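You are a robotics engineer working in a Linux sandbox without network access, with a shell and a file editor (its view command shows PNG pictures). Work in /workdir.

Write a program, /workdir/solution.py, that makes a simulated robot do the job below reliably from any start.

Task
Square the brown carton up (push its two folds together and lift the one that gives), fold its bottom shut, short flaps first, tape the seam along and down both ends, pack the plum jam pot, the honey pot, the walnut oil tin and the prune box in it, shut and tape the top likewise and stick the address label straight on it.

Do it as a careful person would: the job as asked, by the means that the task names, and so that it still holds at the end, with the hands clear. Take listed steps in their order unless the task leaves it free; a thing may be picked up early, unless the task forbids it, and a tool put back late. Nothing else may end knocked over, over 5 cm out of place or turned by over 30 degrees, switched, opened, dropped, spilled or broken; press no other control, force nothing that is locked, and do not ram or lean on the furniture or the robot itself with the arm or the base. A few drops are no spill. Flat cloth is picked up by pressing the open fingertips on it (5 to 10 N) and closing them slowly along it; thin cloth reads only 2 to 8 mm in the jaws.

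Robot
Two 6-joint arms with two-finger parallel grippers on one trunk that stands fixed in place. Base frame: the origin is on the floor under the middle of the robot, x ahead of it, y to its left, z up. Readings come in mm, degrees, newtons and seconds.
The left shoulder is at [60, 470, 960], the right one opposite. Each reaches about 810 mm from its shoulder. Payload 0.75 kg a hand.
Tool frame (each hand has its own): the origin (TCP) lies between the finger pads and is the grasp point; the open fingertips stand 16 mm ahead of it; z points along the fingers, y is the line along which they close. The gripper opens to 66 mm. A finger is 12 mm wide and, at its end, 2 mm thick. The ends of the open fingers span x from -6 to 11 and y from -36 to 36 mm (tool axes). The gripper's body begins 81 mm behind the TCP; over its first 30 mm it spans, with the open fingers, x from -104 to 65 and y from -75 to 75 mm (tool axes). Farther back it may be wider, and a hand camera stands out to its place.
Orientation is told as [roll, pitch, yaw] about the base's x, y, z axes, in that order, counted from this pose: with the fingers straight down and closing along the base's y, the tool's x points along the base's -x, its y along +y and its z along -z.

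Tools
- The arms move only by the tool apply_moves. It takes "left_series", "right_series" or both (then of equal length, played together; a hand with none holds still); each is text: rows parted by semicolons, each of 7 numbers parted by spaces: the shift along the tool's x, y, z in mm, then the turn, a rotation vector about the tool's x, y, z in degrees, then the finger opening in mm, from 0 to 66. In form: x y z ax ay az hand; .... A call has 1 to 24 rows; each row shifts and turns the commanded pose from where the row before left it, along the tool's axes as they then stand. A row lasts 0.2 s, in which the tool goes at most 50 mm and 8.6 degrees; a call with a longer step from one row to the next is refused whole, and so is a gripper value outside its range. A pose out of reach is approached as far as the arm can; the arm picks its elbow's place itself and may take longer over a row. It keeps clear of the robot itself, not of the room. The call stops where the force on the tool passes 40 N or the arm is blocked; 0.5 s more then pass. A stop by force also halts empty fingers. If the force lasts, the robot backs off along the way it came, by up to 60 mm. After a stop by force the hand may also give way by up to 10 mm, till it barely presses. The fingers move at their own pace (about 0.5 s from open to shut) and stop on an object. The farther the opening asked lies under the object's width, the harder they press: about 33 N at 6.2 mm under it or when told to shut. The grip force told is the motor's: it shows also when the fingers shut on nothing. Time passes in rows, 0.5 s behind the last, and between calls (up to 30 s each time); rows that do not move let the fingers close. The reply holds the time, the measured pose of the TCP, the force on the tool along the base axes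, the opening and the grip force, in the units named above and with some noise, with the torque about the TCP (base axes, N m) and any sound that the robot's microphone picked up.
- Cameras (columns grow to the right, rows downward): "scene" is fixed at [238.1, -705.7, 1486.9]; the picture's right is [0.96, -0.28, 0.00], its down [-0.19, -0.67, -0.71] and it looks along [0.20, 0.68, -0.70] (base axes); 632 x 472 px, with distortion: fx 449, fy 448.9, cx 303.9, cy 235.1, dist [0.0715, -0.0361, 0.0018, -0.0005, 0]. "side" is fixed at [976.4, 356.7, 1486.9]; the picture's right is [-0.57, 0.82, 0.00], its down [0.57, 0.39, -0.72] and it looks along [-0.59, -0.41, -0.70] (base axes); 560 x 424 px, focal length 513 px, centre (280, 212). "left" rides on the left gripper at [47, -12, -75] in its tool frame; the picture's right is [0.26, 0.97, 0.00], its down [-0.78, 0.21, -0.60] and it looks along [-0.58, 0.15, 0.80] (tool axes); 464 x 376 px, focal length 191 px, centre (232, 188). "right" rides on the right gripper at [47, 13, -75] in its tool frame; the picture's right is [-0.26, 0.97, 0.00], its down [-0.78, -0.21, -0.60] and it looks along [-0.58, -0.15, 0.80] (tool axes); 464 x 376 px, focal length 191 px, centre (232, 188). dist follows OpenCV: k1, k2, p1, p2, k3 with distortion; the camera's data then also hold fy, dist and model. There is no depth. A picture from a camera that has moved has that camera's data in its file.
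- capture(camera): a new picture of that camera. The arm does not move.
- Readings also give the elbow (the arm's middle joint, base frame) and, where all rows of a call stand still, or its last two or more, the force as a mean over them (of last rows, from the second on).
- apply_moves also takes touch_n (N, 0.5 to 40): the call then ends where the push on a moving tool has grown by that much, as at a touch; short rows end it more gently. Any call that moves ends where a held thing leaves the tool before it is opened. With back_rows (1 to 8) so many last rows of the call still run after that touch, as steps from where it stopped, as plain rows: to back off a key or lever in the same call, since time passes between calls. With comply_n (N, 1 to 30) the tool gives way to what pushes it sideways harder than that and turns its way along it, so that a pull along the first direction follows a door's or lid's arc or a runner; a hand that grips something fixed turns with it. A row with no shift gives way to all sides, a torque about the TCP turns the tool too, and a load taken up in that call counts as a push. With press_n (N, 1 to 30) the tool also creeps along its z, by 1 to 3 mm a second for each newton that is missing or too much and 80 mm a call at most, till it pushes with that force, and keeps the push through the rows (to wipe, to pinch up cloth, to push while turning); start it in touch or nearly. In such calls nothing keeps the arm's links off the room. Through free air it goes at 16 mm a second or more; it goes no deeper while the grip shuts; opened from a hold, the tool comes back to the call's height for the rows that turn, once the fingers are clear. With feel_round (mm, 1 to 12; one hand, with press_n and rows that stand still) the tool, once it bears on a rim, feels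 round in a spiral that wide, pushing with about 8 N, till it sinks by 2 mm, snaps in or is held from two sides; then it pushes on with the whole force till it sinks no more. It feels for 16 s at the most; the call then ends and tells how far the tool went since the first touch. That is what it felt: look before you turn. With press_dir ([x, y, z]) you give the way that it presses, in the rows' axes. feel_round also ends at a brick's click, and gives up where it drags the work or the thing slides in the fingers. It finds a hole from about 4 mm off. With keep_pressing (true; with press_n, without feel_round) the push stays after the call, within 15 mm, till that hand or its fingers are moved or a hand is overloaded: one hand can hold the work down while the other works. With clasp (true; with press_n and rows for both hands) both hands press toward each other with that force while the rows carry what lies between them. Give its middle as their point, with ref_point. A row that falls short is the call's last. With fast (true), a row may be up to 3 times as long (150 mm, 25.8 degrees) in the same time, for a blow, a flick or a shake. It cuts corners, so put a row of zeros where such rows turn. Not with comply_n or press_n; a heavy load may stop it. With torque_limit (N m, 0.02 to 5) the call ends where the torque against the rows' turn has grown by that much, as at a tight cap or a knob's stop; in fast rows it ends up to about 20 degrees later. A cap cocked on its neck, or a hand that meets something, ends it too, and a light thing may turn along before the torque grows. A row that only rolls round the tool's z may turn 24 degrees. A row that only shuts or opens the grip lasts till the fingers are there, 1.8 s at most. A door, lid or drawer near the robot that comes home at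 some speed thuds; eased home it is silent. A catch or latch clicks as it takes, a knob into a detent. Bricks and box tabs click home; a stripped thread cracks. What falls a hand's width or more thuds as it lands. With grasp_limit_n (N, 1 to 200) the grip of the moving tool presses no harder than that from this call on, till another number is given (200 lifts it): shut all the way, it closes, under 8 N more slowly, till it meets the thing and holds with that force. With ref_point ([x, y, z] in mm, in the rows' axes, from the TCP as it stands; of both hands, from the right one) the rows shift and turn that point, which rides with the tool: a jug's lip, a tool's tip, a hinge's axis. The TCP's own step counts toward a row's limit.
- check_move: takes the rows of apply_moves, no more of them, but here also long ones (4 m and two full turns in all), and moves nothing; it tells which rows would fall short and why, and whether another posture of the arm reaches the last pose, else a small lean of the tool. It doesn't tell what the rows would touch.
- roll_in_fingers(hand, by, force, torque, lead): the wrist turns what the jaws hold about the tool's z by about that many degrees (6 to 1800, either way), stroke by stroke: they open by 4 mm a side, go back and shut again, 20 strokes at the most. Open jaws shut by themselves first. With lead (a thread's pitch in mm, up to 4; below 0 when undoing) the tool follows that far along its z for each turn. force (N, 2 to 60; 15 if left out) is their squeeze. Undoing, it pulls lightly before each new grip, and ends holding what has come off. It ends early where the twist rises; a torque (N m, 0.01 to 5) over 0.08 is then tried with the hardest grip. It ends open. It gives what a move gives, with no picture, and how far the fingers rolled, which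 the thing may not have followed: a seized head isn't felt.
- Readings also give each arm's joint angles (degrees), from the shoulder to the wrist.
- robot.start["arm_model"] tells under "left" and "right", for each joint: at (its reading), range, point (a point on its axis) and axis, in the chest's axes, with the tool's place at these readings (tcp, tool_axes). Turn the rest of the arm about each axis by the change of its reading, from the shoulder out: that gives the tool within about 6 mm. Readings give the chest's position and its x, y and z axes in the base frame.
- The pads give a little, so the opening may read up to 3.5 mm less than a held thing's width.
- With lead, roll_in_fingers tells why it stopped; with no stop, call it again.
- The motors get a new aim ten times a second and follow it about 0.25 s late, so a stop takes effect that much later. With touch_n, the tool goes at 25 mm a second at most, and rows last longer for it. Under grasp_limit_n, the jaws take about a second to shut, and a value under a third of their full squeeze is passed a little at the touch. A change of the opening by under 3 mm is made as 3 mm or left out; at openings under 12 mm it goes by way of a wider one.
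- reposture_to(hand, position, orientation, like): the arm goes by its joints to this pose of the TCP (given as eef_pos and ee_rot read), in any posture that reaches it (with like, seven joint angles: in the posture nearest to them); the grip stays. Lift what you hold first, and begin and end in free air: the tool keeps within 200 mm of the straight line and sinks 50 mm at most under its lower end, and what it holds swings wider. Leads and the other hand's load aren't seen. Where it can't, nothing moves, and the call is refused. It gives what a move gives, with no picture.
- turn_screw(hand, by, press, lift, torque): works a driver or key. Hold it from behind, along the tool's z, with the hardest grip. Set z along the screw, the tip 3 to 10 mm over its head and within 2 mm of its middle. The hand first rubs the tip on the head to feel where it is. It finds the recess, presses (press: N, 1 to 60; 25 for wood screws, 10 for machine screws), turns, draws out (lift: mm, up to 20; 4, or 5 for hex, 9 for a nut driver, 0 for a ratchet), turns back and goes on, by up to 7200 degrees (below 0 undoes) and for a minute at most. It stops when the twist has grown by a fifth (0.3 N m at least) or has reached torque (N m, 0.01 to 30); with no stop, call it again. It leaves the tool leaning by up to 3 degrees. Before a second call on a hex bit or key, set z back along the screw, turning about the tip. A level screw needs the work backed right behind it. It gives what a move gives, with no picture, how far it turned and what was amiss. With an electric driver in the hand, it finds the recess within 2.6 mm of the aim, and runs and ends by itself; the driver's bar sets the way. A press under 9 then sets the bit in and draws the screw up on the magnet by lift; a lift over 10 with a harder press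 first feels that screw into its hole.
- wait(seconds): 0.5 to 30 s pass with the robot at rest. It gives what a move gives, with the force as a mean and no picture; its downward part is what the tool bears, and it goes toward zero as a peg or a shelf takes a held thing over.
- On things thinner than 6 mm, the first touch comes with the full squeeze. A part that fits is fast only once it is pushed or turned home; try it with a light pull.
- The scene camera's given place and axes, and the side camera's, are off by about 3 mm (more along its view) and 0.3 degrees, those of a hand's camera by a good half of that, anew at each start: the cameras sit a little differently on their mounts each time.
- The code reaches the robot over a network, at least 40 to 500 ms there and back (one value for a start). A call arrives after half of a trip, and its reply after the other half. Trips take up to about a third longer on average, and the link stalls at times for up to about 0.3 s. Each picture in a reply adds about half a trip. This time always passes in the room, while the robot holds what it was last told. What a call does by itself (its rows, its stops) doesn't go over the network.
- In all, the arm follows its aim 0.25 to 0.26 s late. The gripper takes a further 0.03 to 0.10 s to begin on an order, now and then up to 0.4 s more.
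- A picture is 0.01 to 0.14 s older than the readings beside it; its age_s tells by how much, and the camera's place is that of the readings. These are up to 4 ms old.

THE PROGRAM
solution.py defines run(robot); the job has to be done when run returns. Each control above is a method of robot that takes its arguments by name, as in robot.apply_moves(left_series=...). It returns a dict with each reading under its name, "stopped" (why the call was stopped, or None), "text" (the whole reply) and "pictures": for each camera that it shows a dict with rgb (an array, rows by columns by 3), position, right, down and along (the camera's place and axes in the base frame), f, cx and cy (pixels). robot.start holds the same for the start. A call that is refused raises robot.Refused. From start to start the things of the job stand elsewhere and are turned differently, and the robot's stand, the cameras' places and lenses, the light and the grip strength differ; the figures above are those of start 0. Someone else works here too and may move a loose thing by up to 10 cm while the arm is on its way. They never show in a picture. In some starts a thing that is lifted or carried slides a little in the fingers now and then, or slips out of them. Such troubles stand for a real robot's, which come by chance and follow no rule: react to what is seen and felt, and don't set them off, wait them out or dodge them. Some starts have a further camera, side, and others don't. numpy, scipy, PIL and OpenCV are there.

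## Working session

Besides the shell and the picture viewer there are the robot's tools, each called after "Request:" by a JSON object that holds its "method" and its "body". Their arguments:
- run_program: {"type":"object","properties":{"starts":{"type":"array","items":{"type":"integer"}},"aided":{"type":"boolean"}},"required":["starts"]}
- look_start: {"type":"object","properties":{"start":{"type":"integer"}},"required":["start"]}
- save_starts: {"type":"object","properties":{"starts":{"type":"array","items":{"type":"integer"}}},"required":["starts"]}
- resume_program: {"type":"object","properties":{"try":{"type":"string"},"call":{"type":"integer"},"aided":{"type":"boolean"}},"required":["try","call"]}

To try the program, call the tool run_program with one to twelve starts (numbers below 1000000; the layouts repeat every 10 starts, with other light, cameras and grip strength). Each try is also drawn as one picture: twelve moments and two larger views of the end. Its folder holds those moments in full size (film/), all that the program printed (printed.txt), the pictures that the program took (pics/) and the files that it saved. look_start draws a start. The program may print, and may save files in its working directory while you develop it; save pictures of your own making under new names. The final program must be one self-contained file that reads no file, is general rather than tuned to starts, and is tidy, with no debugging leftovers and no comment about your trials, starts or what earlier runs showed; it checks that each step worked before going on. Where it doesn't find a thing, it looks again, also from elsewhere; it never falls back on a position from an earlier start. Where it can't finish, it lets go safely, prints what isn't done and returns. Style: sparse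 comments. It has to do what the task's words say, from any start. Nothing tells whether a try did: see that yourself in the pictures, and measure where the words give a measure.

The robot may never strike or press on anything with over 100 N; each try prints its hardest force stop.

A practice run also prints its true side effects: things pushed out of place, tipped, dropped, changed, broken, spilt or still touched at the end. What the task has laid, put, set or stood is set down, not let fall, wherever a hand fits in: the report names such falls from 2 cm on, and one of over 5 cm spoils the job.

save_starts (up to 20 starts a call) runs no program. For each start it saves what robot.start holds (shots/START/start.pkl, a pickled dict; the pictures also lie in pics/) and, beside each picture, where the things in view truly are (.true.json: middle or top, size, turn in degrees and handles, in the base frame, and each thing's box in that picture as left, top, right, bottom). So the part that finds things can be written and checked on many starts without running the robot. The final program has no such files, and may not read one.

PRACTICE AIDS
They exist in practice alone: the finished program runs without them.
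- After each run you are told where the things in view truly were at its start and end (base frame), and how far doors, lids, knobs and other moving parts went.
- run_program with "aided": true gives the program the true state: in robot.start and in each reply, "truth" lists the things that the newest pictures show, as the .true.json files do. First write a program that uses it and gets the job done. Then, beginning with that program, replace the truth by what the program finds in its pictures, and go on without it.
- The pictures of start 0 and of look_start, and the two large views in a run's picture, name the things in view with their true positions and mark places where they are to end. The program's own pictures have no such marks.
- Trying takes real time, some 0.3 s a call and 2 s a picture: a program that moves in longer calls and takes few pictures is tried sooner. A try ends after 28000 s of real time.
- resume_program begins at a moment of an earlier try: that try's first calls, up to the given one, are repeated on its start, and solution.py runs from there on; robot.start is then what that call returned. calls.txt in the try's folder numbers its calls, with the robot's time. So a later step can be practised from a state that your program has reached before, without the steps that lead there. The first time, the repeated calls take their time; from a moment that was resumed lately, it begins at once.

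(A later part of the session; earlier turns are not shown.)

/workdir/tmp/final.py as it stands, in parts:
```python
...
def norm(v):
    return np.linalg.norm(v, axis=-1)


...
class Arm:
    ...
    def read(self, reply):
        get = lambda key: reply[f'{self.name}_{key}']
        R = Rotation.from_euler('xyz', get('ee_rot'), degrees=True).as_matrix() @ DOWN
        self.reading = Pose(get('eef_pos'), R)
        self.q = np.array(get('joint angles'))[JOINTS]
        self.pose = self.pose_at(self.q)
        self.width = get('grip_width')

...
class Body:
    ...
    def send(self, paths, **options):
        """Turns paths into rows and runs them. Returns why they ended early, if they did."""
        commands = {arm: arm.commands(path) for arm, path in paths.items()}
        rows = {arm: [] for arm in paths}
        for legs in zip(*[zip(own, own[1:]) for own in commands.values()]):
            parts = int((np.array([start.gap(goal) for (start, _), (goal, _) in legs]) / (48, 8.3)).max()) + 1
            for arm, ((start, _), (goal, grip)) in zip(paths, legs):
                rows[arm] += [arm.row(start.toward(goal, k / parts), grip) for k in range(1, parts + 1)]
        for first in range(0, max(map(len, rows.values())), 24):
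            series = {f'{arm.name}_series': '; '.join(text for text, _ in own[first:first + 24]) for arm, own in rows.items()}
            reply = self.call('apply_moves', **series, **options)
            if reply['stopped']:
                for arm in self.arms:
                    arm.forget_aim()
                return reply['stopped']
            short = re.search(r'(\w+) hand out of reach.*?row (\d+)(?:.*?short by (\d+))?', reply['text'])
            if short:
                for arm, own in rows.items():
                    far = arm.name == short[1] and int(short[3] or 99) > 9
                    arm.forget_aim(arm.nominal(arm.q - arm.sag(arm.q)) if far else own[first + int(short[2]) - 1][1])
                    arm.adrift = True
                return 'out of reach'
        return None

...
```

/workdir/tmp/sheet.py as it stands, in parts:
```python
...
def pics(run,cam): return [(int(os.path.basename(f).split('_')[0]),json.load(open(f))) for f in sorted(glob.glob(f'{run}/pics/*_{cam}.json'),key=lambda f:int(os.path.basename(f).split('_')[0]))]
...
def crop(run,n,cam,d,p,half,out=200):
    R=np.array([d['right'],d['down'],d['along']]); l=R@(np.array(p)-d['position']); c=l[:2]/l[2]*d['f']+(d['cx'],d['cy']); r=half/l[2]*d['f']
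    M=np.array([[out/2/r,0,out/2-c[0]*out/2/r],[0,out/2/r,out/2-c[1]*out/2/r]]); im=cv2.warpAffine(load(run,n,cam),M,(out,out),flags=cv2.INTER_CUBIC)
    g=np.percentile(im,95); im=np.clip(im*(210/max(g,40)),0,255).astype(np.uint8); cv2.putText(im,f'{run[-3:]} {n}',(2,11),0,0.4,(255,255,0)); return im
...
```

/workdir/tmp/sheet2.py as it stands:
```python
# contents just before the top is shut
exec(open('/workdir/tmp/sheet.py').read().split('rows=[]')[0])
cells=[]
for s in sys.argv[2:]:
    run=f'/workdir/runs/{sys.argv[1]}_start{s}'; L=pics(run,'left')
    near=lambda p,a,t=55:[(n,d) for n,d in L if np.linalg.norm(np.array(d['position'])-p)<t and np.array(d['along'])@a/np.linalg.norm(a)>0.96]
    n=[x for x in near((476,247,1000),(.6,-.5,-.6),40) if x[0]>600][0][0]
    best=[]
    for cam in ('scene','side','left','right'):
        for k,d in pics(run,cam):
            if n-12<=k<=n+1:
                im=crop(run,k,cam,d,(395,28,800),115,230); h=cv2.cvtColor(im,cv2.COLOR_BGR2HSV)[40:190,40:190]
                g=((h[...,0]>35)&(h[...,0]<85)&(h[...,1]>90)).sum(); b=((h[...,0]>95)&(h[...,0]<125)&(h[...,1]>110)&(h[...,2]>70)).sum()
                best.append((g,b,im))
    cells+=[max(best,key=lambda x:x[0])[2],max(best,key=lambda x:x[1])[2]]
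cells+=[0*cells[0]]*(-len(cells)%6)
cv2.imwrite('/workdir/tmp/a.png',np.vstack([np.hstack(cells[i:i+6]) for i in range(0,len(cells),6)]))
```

View /workdir/tmp/a1.png

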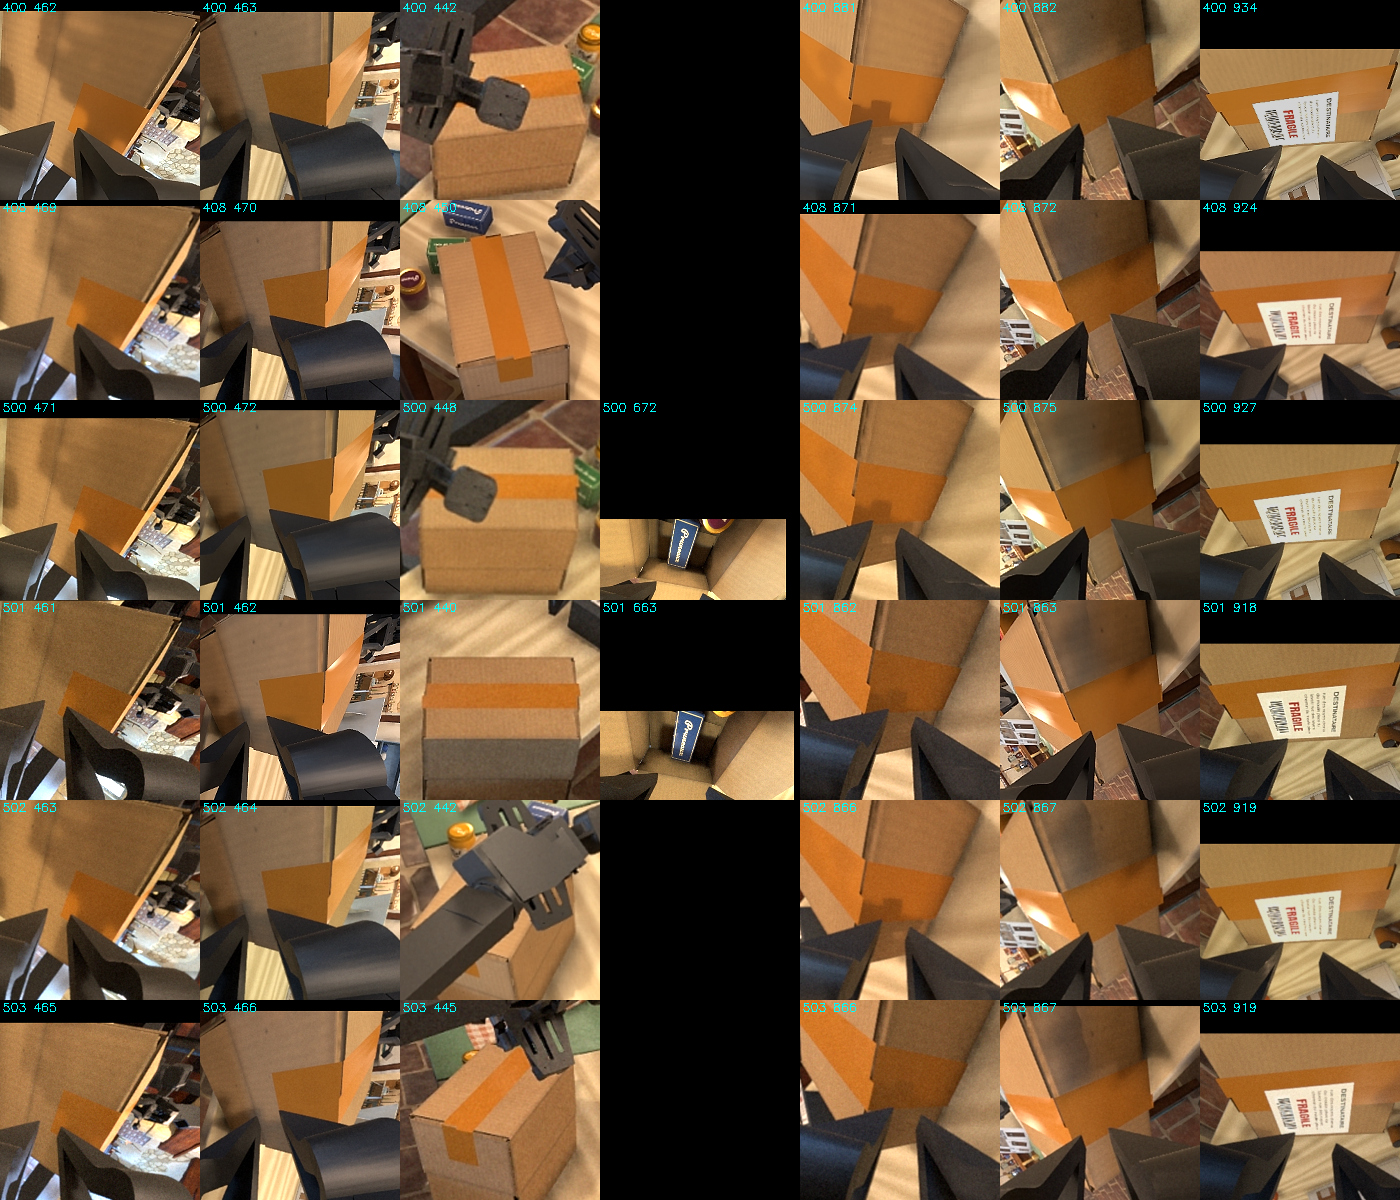

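View /workdir/tmp/a2.png

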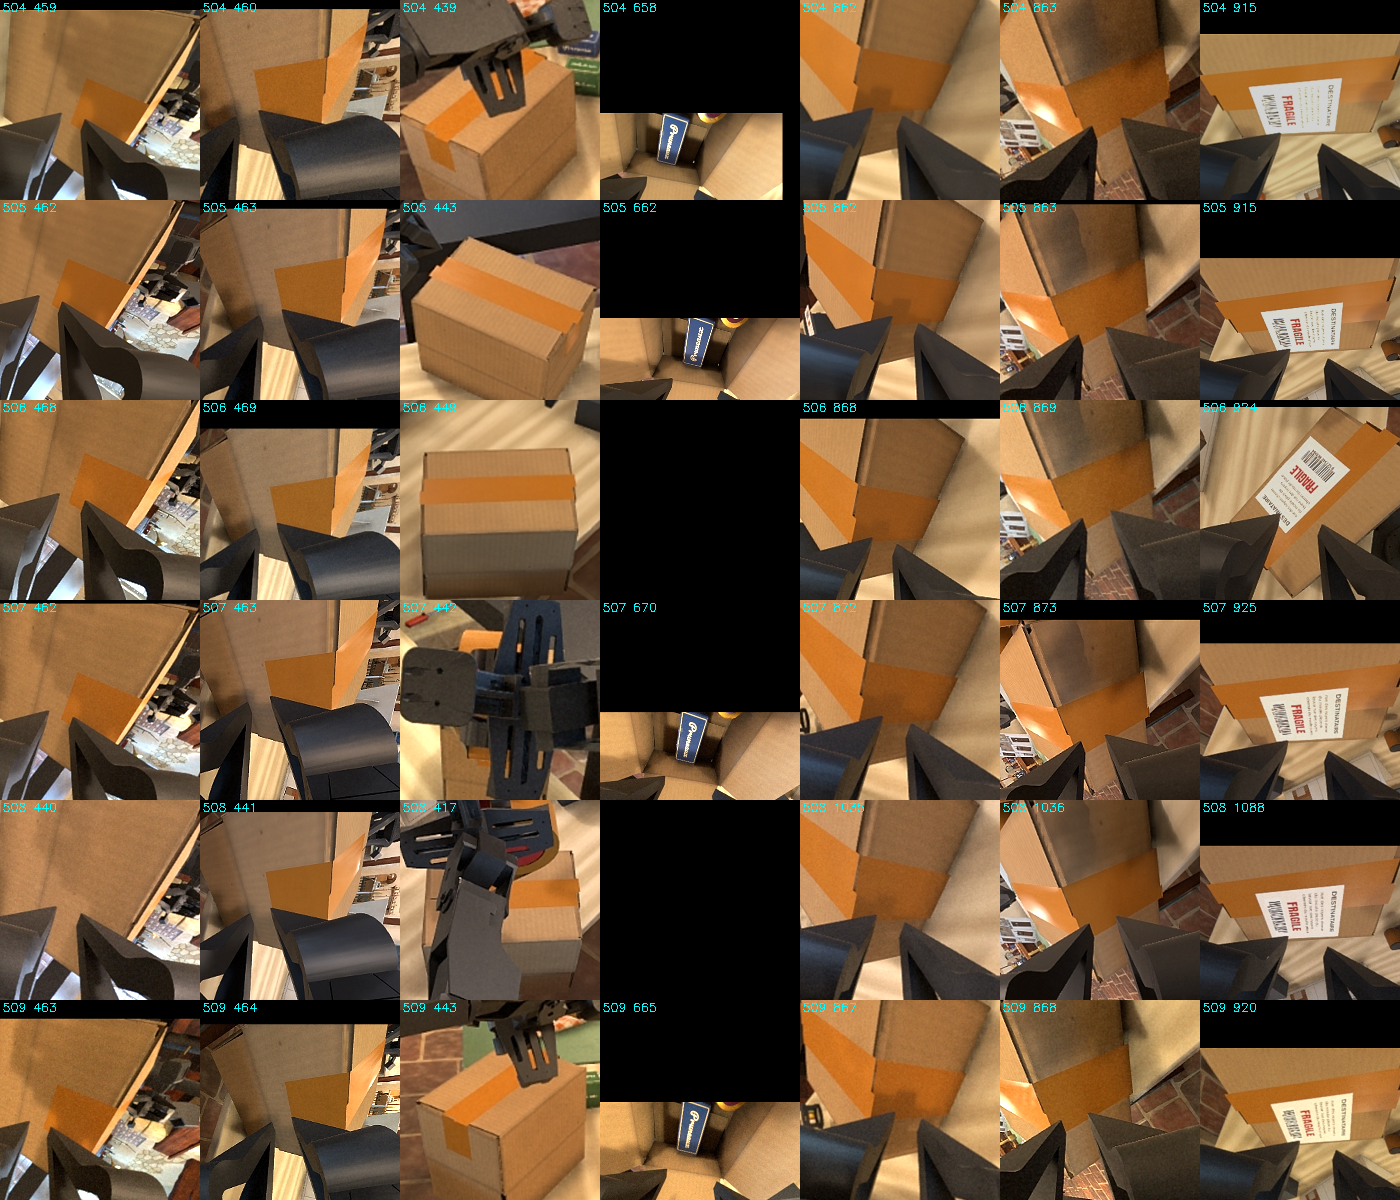

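View /workdir/runs/097_start508/film.png

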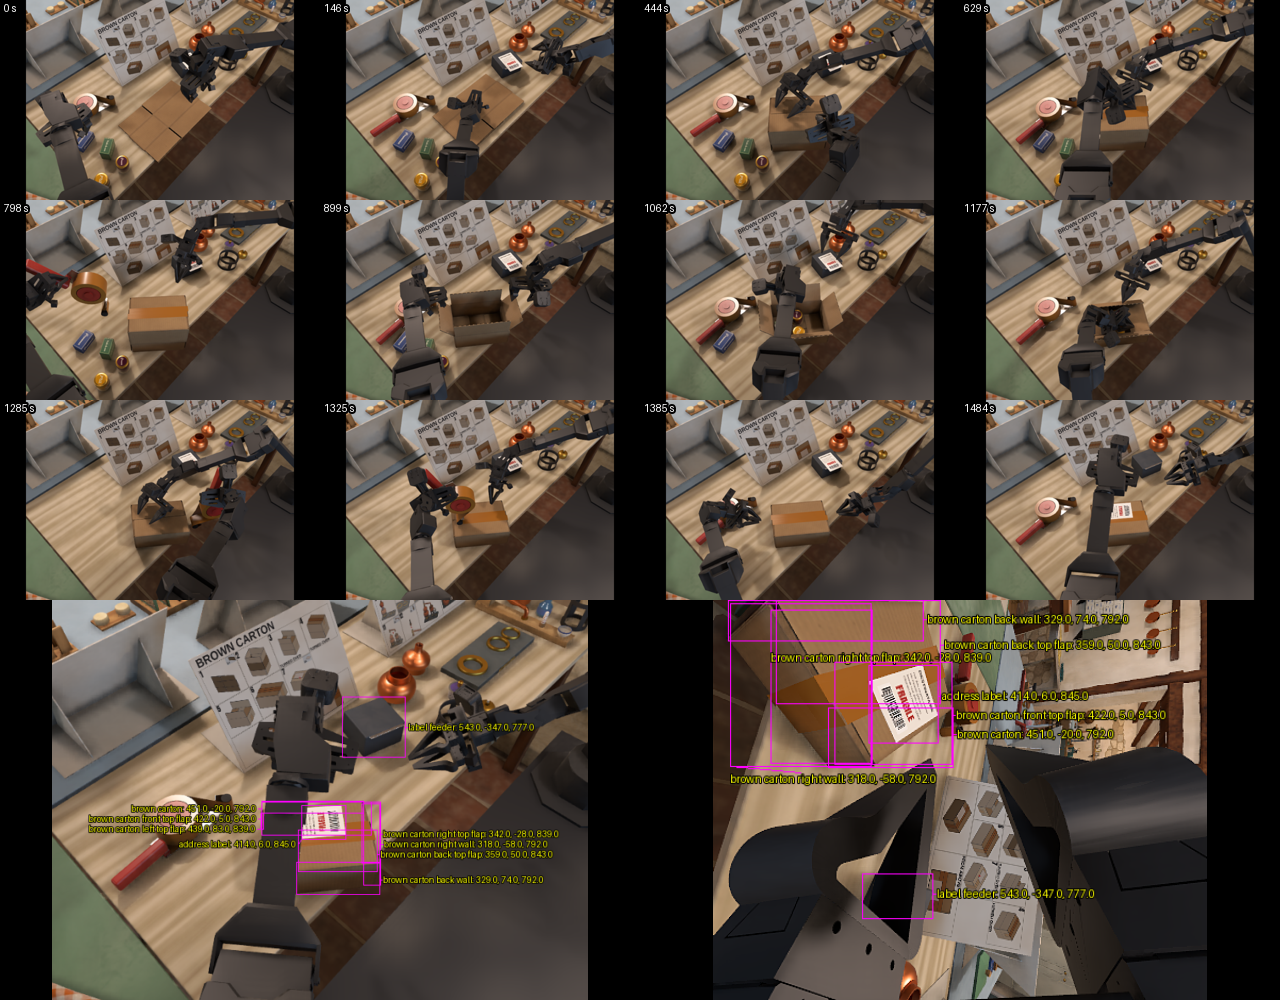

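```bash
cd /workdir; python tmp/sheet2.py 097 400 408 500 501 502 503 504 505 506 507 508 509; cp tmp/a.png tmp/a1.png; cat > tmp/s5.py <<'E'
exec(open('/workdir/tmp/sheet.py').read().split('rows=[]')[0])
cells=[]
for s in (400,408,500,501,502,503,504,505,506,507,508,509):
    run=f'/workdir/runs/097_start{s}'; L=pics(run,'left')
    near=[(n,d) for n,d in L if np.linalg.norm(np.array(d['position'])-(572,195,928))<55 and np.array(d['along'])@(-.9,-.2,-.3)/0.97>0.96 and n<700]
    b=near[-1][0] if s==508 else near[0][0]
    if s==508: b=[n for n,d in near if n>560][0]; extra=[crop(run,b,'left',dict(L)[b],(458,120,890),90),crop(run,b+1,'right',dict(pics(run,'right'))[b+1],(298,-40,890),90)]
    for cam in ('scene','side'):
        n,d=[x for x in pics(run,cam) if x[0]<b][-1]; cells.append(crop(run,n,cam,d,(378,40,900),150))
run='/workdir/runs/097_start508'
for cam in ('scene','side'):
    for n,d in pics(run,cam):
        if 400<n<445: extra.append(crop(run,n,cam,d,(378,40,930),210))
cells+=extra; cells+=[0*cells[0]]*(-len(cells)%8)
cv2.imwrite('/workdir/tmp/a2.png',np.vstack([np.hstack(cells[i:i+8]) for i in range(0,len(cells),8)]))
E
python tmp/s5.py; sed -n 378,410p runs/097_start508/calls.txt | tr '\n' ';' | sed 's/apply_moves/m/g; s/capture/c/g; s/ s / /g'
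```

```text
378 527.0 m;379 528.9 m;380 531.0 m;381 533.2 m;382 533.3 c;383 533.9 c;384 534.1 c;385 536.8 m;386 540.6 m;387 542.9 m;388 544.3 m;389 545.4 m;390 546.4 m;391 547.7 m;392 549.7 m;393 552.1 m;394 552.3 c;395 553.8 m;396 557.7 m;397 559.0 reposture_to;398 560.9 m;399 562.1 m;400 563.4 m;401 564.5 m;402 568.5 m;403 568.7 c;404 568.9 c;405 569.1 c;406 569.3 c;407 571.2 m;408 571.3 c;409 573.5 m;410 576.1 m;
```

View /workdir/tmp/a1.png

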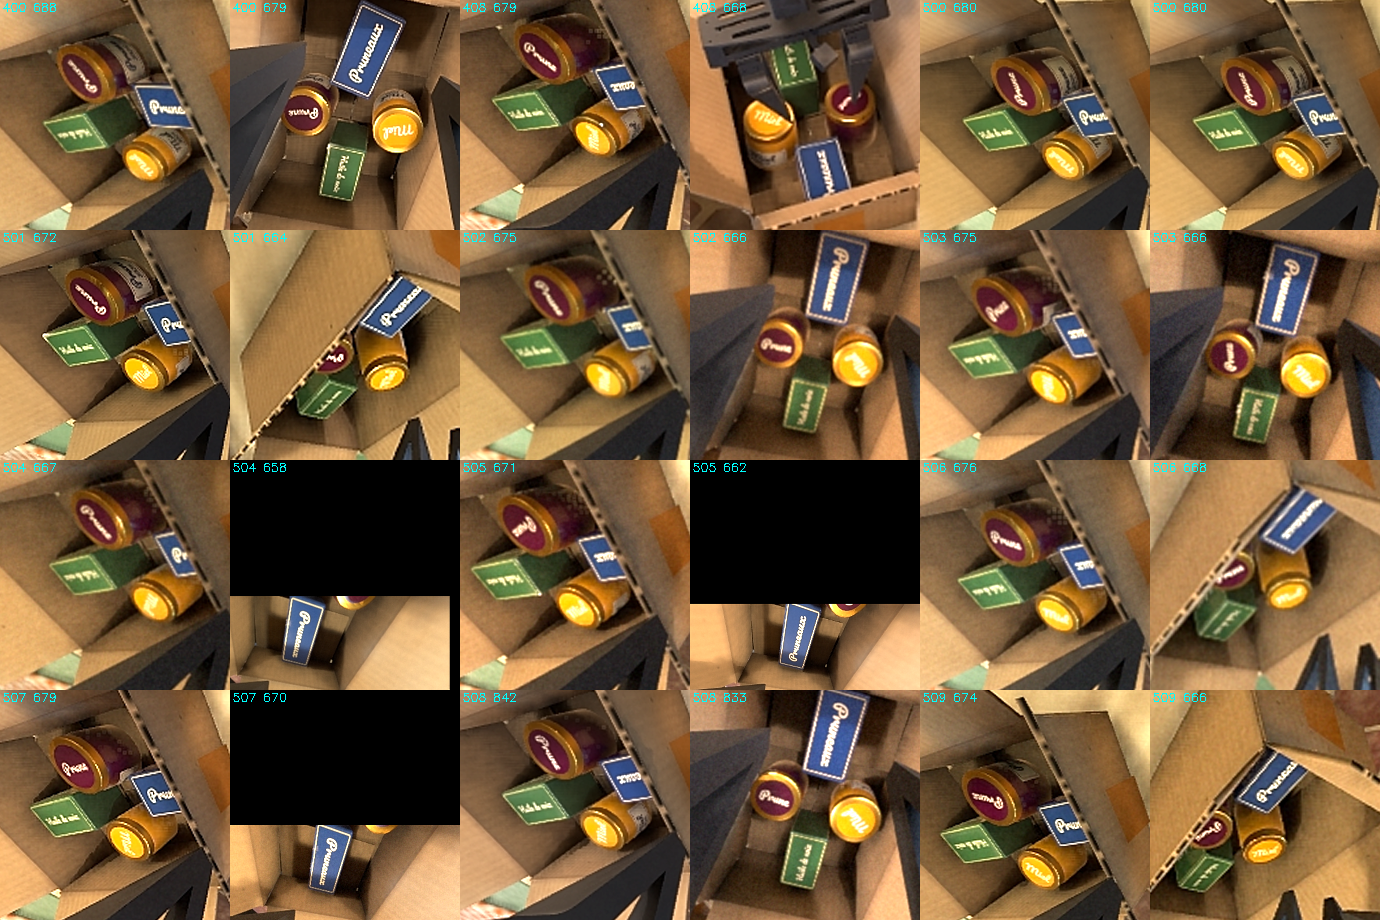

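View /workdir/tmp/a2.png

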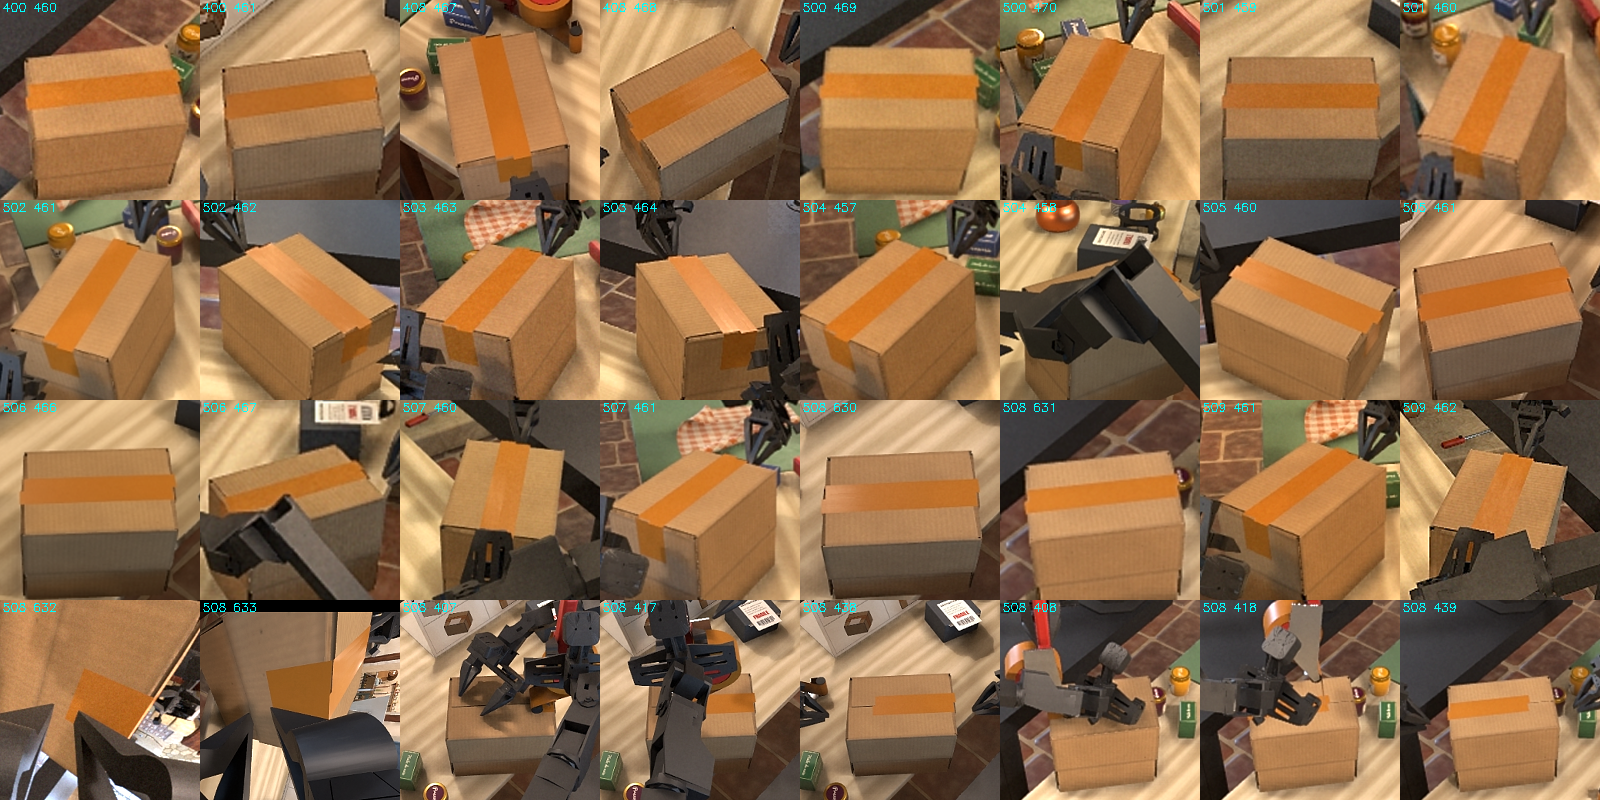

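```bash
cd /workdir; cmp solution.py old/solution_097.py && cmp solution.py runs/097_start509/solution.py && echo "final = tested"; grep -n -E "^(import|from) " solution.py; grep -n "#" solution.py | cut -c1-150; grep -c -i -E "pickle|truth|open\(|trial|debug" solution.py; grep -n "print(" solution.py
```

```text
final = tested
1:import contextlib
2:import itertools
3:import re
5:import cv2
6:import numpy as np
7:from scipy import ndimage
8:from scipy.sparse.csgraph import dijkstra
9:from scipy.spatial.distance import cdist
10:from scipy.spatial.transform import Rotation
144:STIFFNESS = vec(1.1, 4.6, 4.3, 0.8, 1.5, 0.15)  # N m per degree
635:# How much a colour looks like that of a thing, from its tones.
1012:FURNITURE = [(Pose((800, 0, TABLE - 30)), vec(510, 1000, 30)),  # the table
1013:             (Pose((-100, 0, 813)), vec(280, 700, 30)),  # the robot's platform
1014:             (Pose((640, -170, TABLE), rot_y(20)) @ Pose((100, 0, 200)), vec(100, 240, 220))]  # the back of the bench
1450:        self.move(left, (left.aim - 6 * Z, 0, -7 * Z), rest=1)  # a flatter or harder fingertip digs into the card
1774:            # The shoulder cannot lift the gun at full stretch.
1892:CLASP_TILT = 36.0  # steep enough for the hands to clear the goods and the robot's platform
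1905:        height = CLASP_HEIGHT - 10 * np.sign(tilt) * (1 - cosd(tilt))  # the hand pivots on the finger that touches
2013:# Where each thing goes, along and across the seam, and the turns and leans with which the hand fits in there.
2148:PINCH = -43.0  # where along the label the fingertips hold it
2202:        views = [view for view in self.pictures if view.arm is not right]  # its own camera sees the label edge on
0
2272:            print(f'Stopped because {failure}. Not done:', '; '.join(name for name, _ in steps[number:]))
2275:    print('The carton is packed, taped and labelled.')
```

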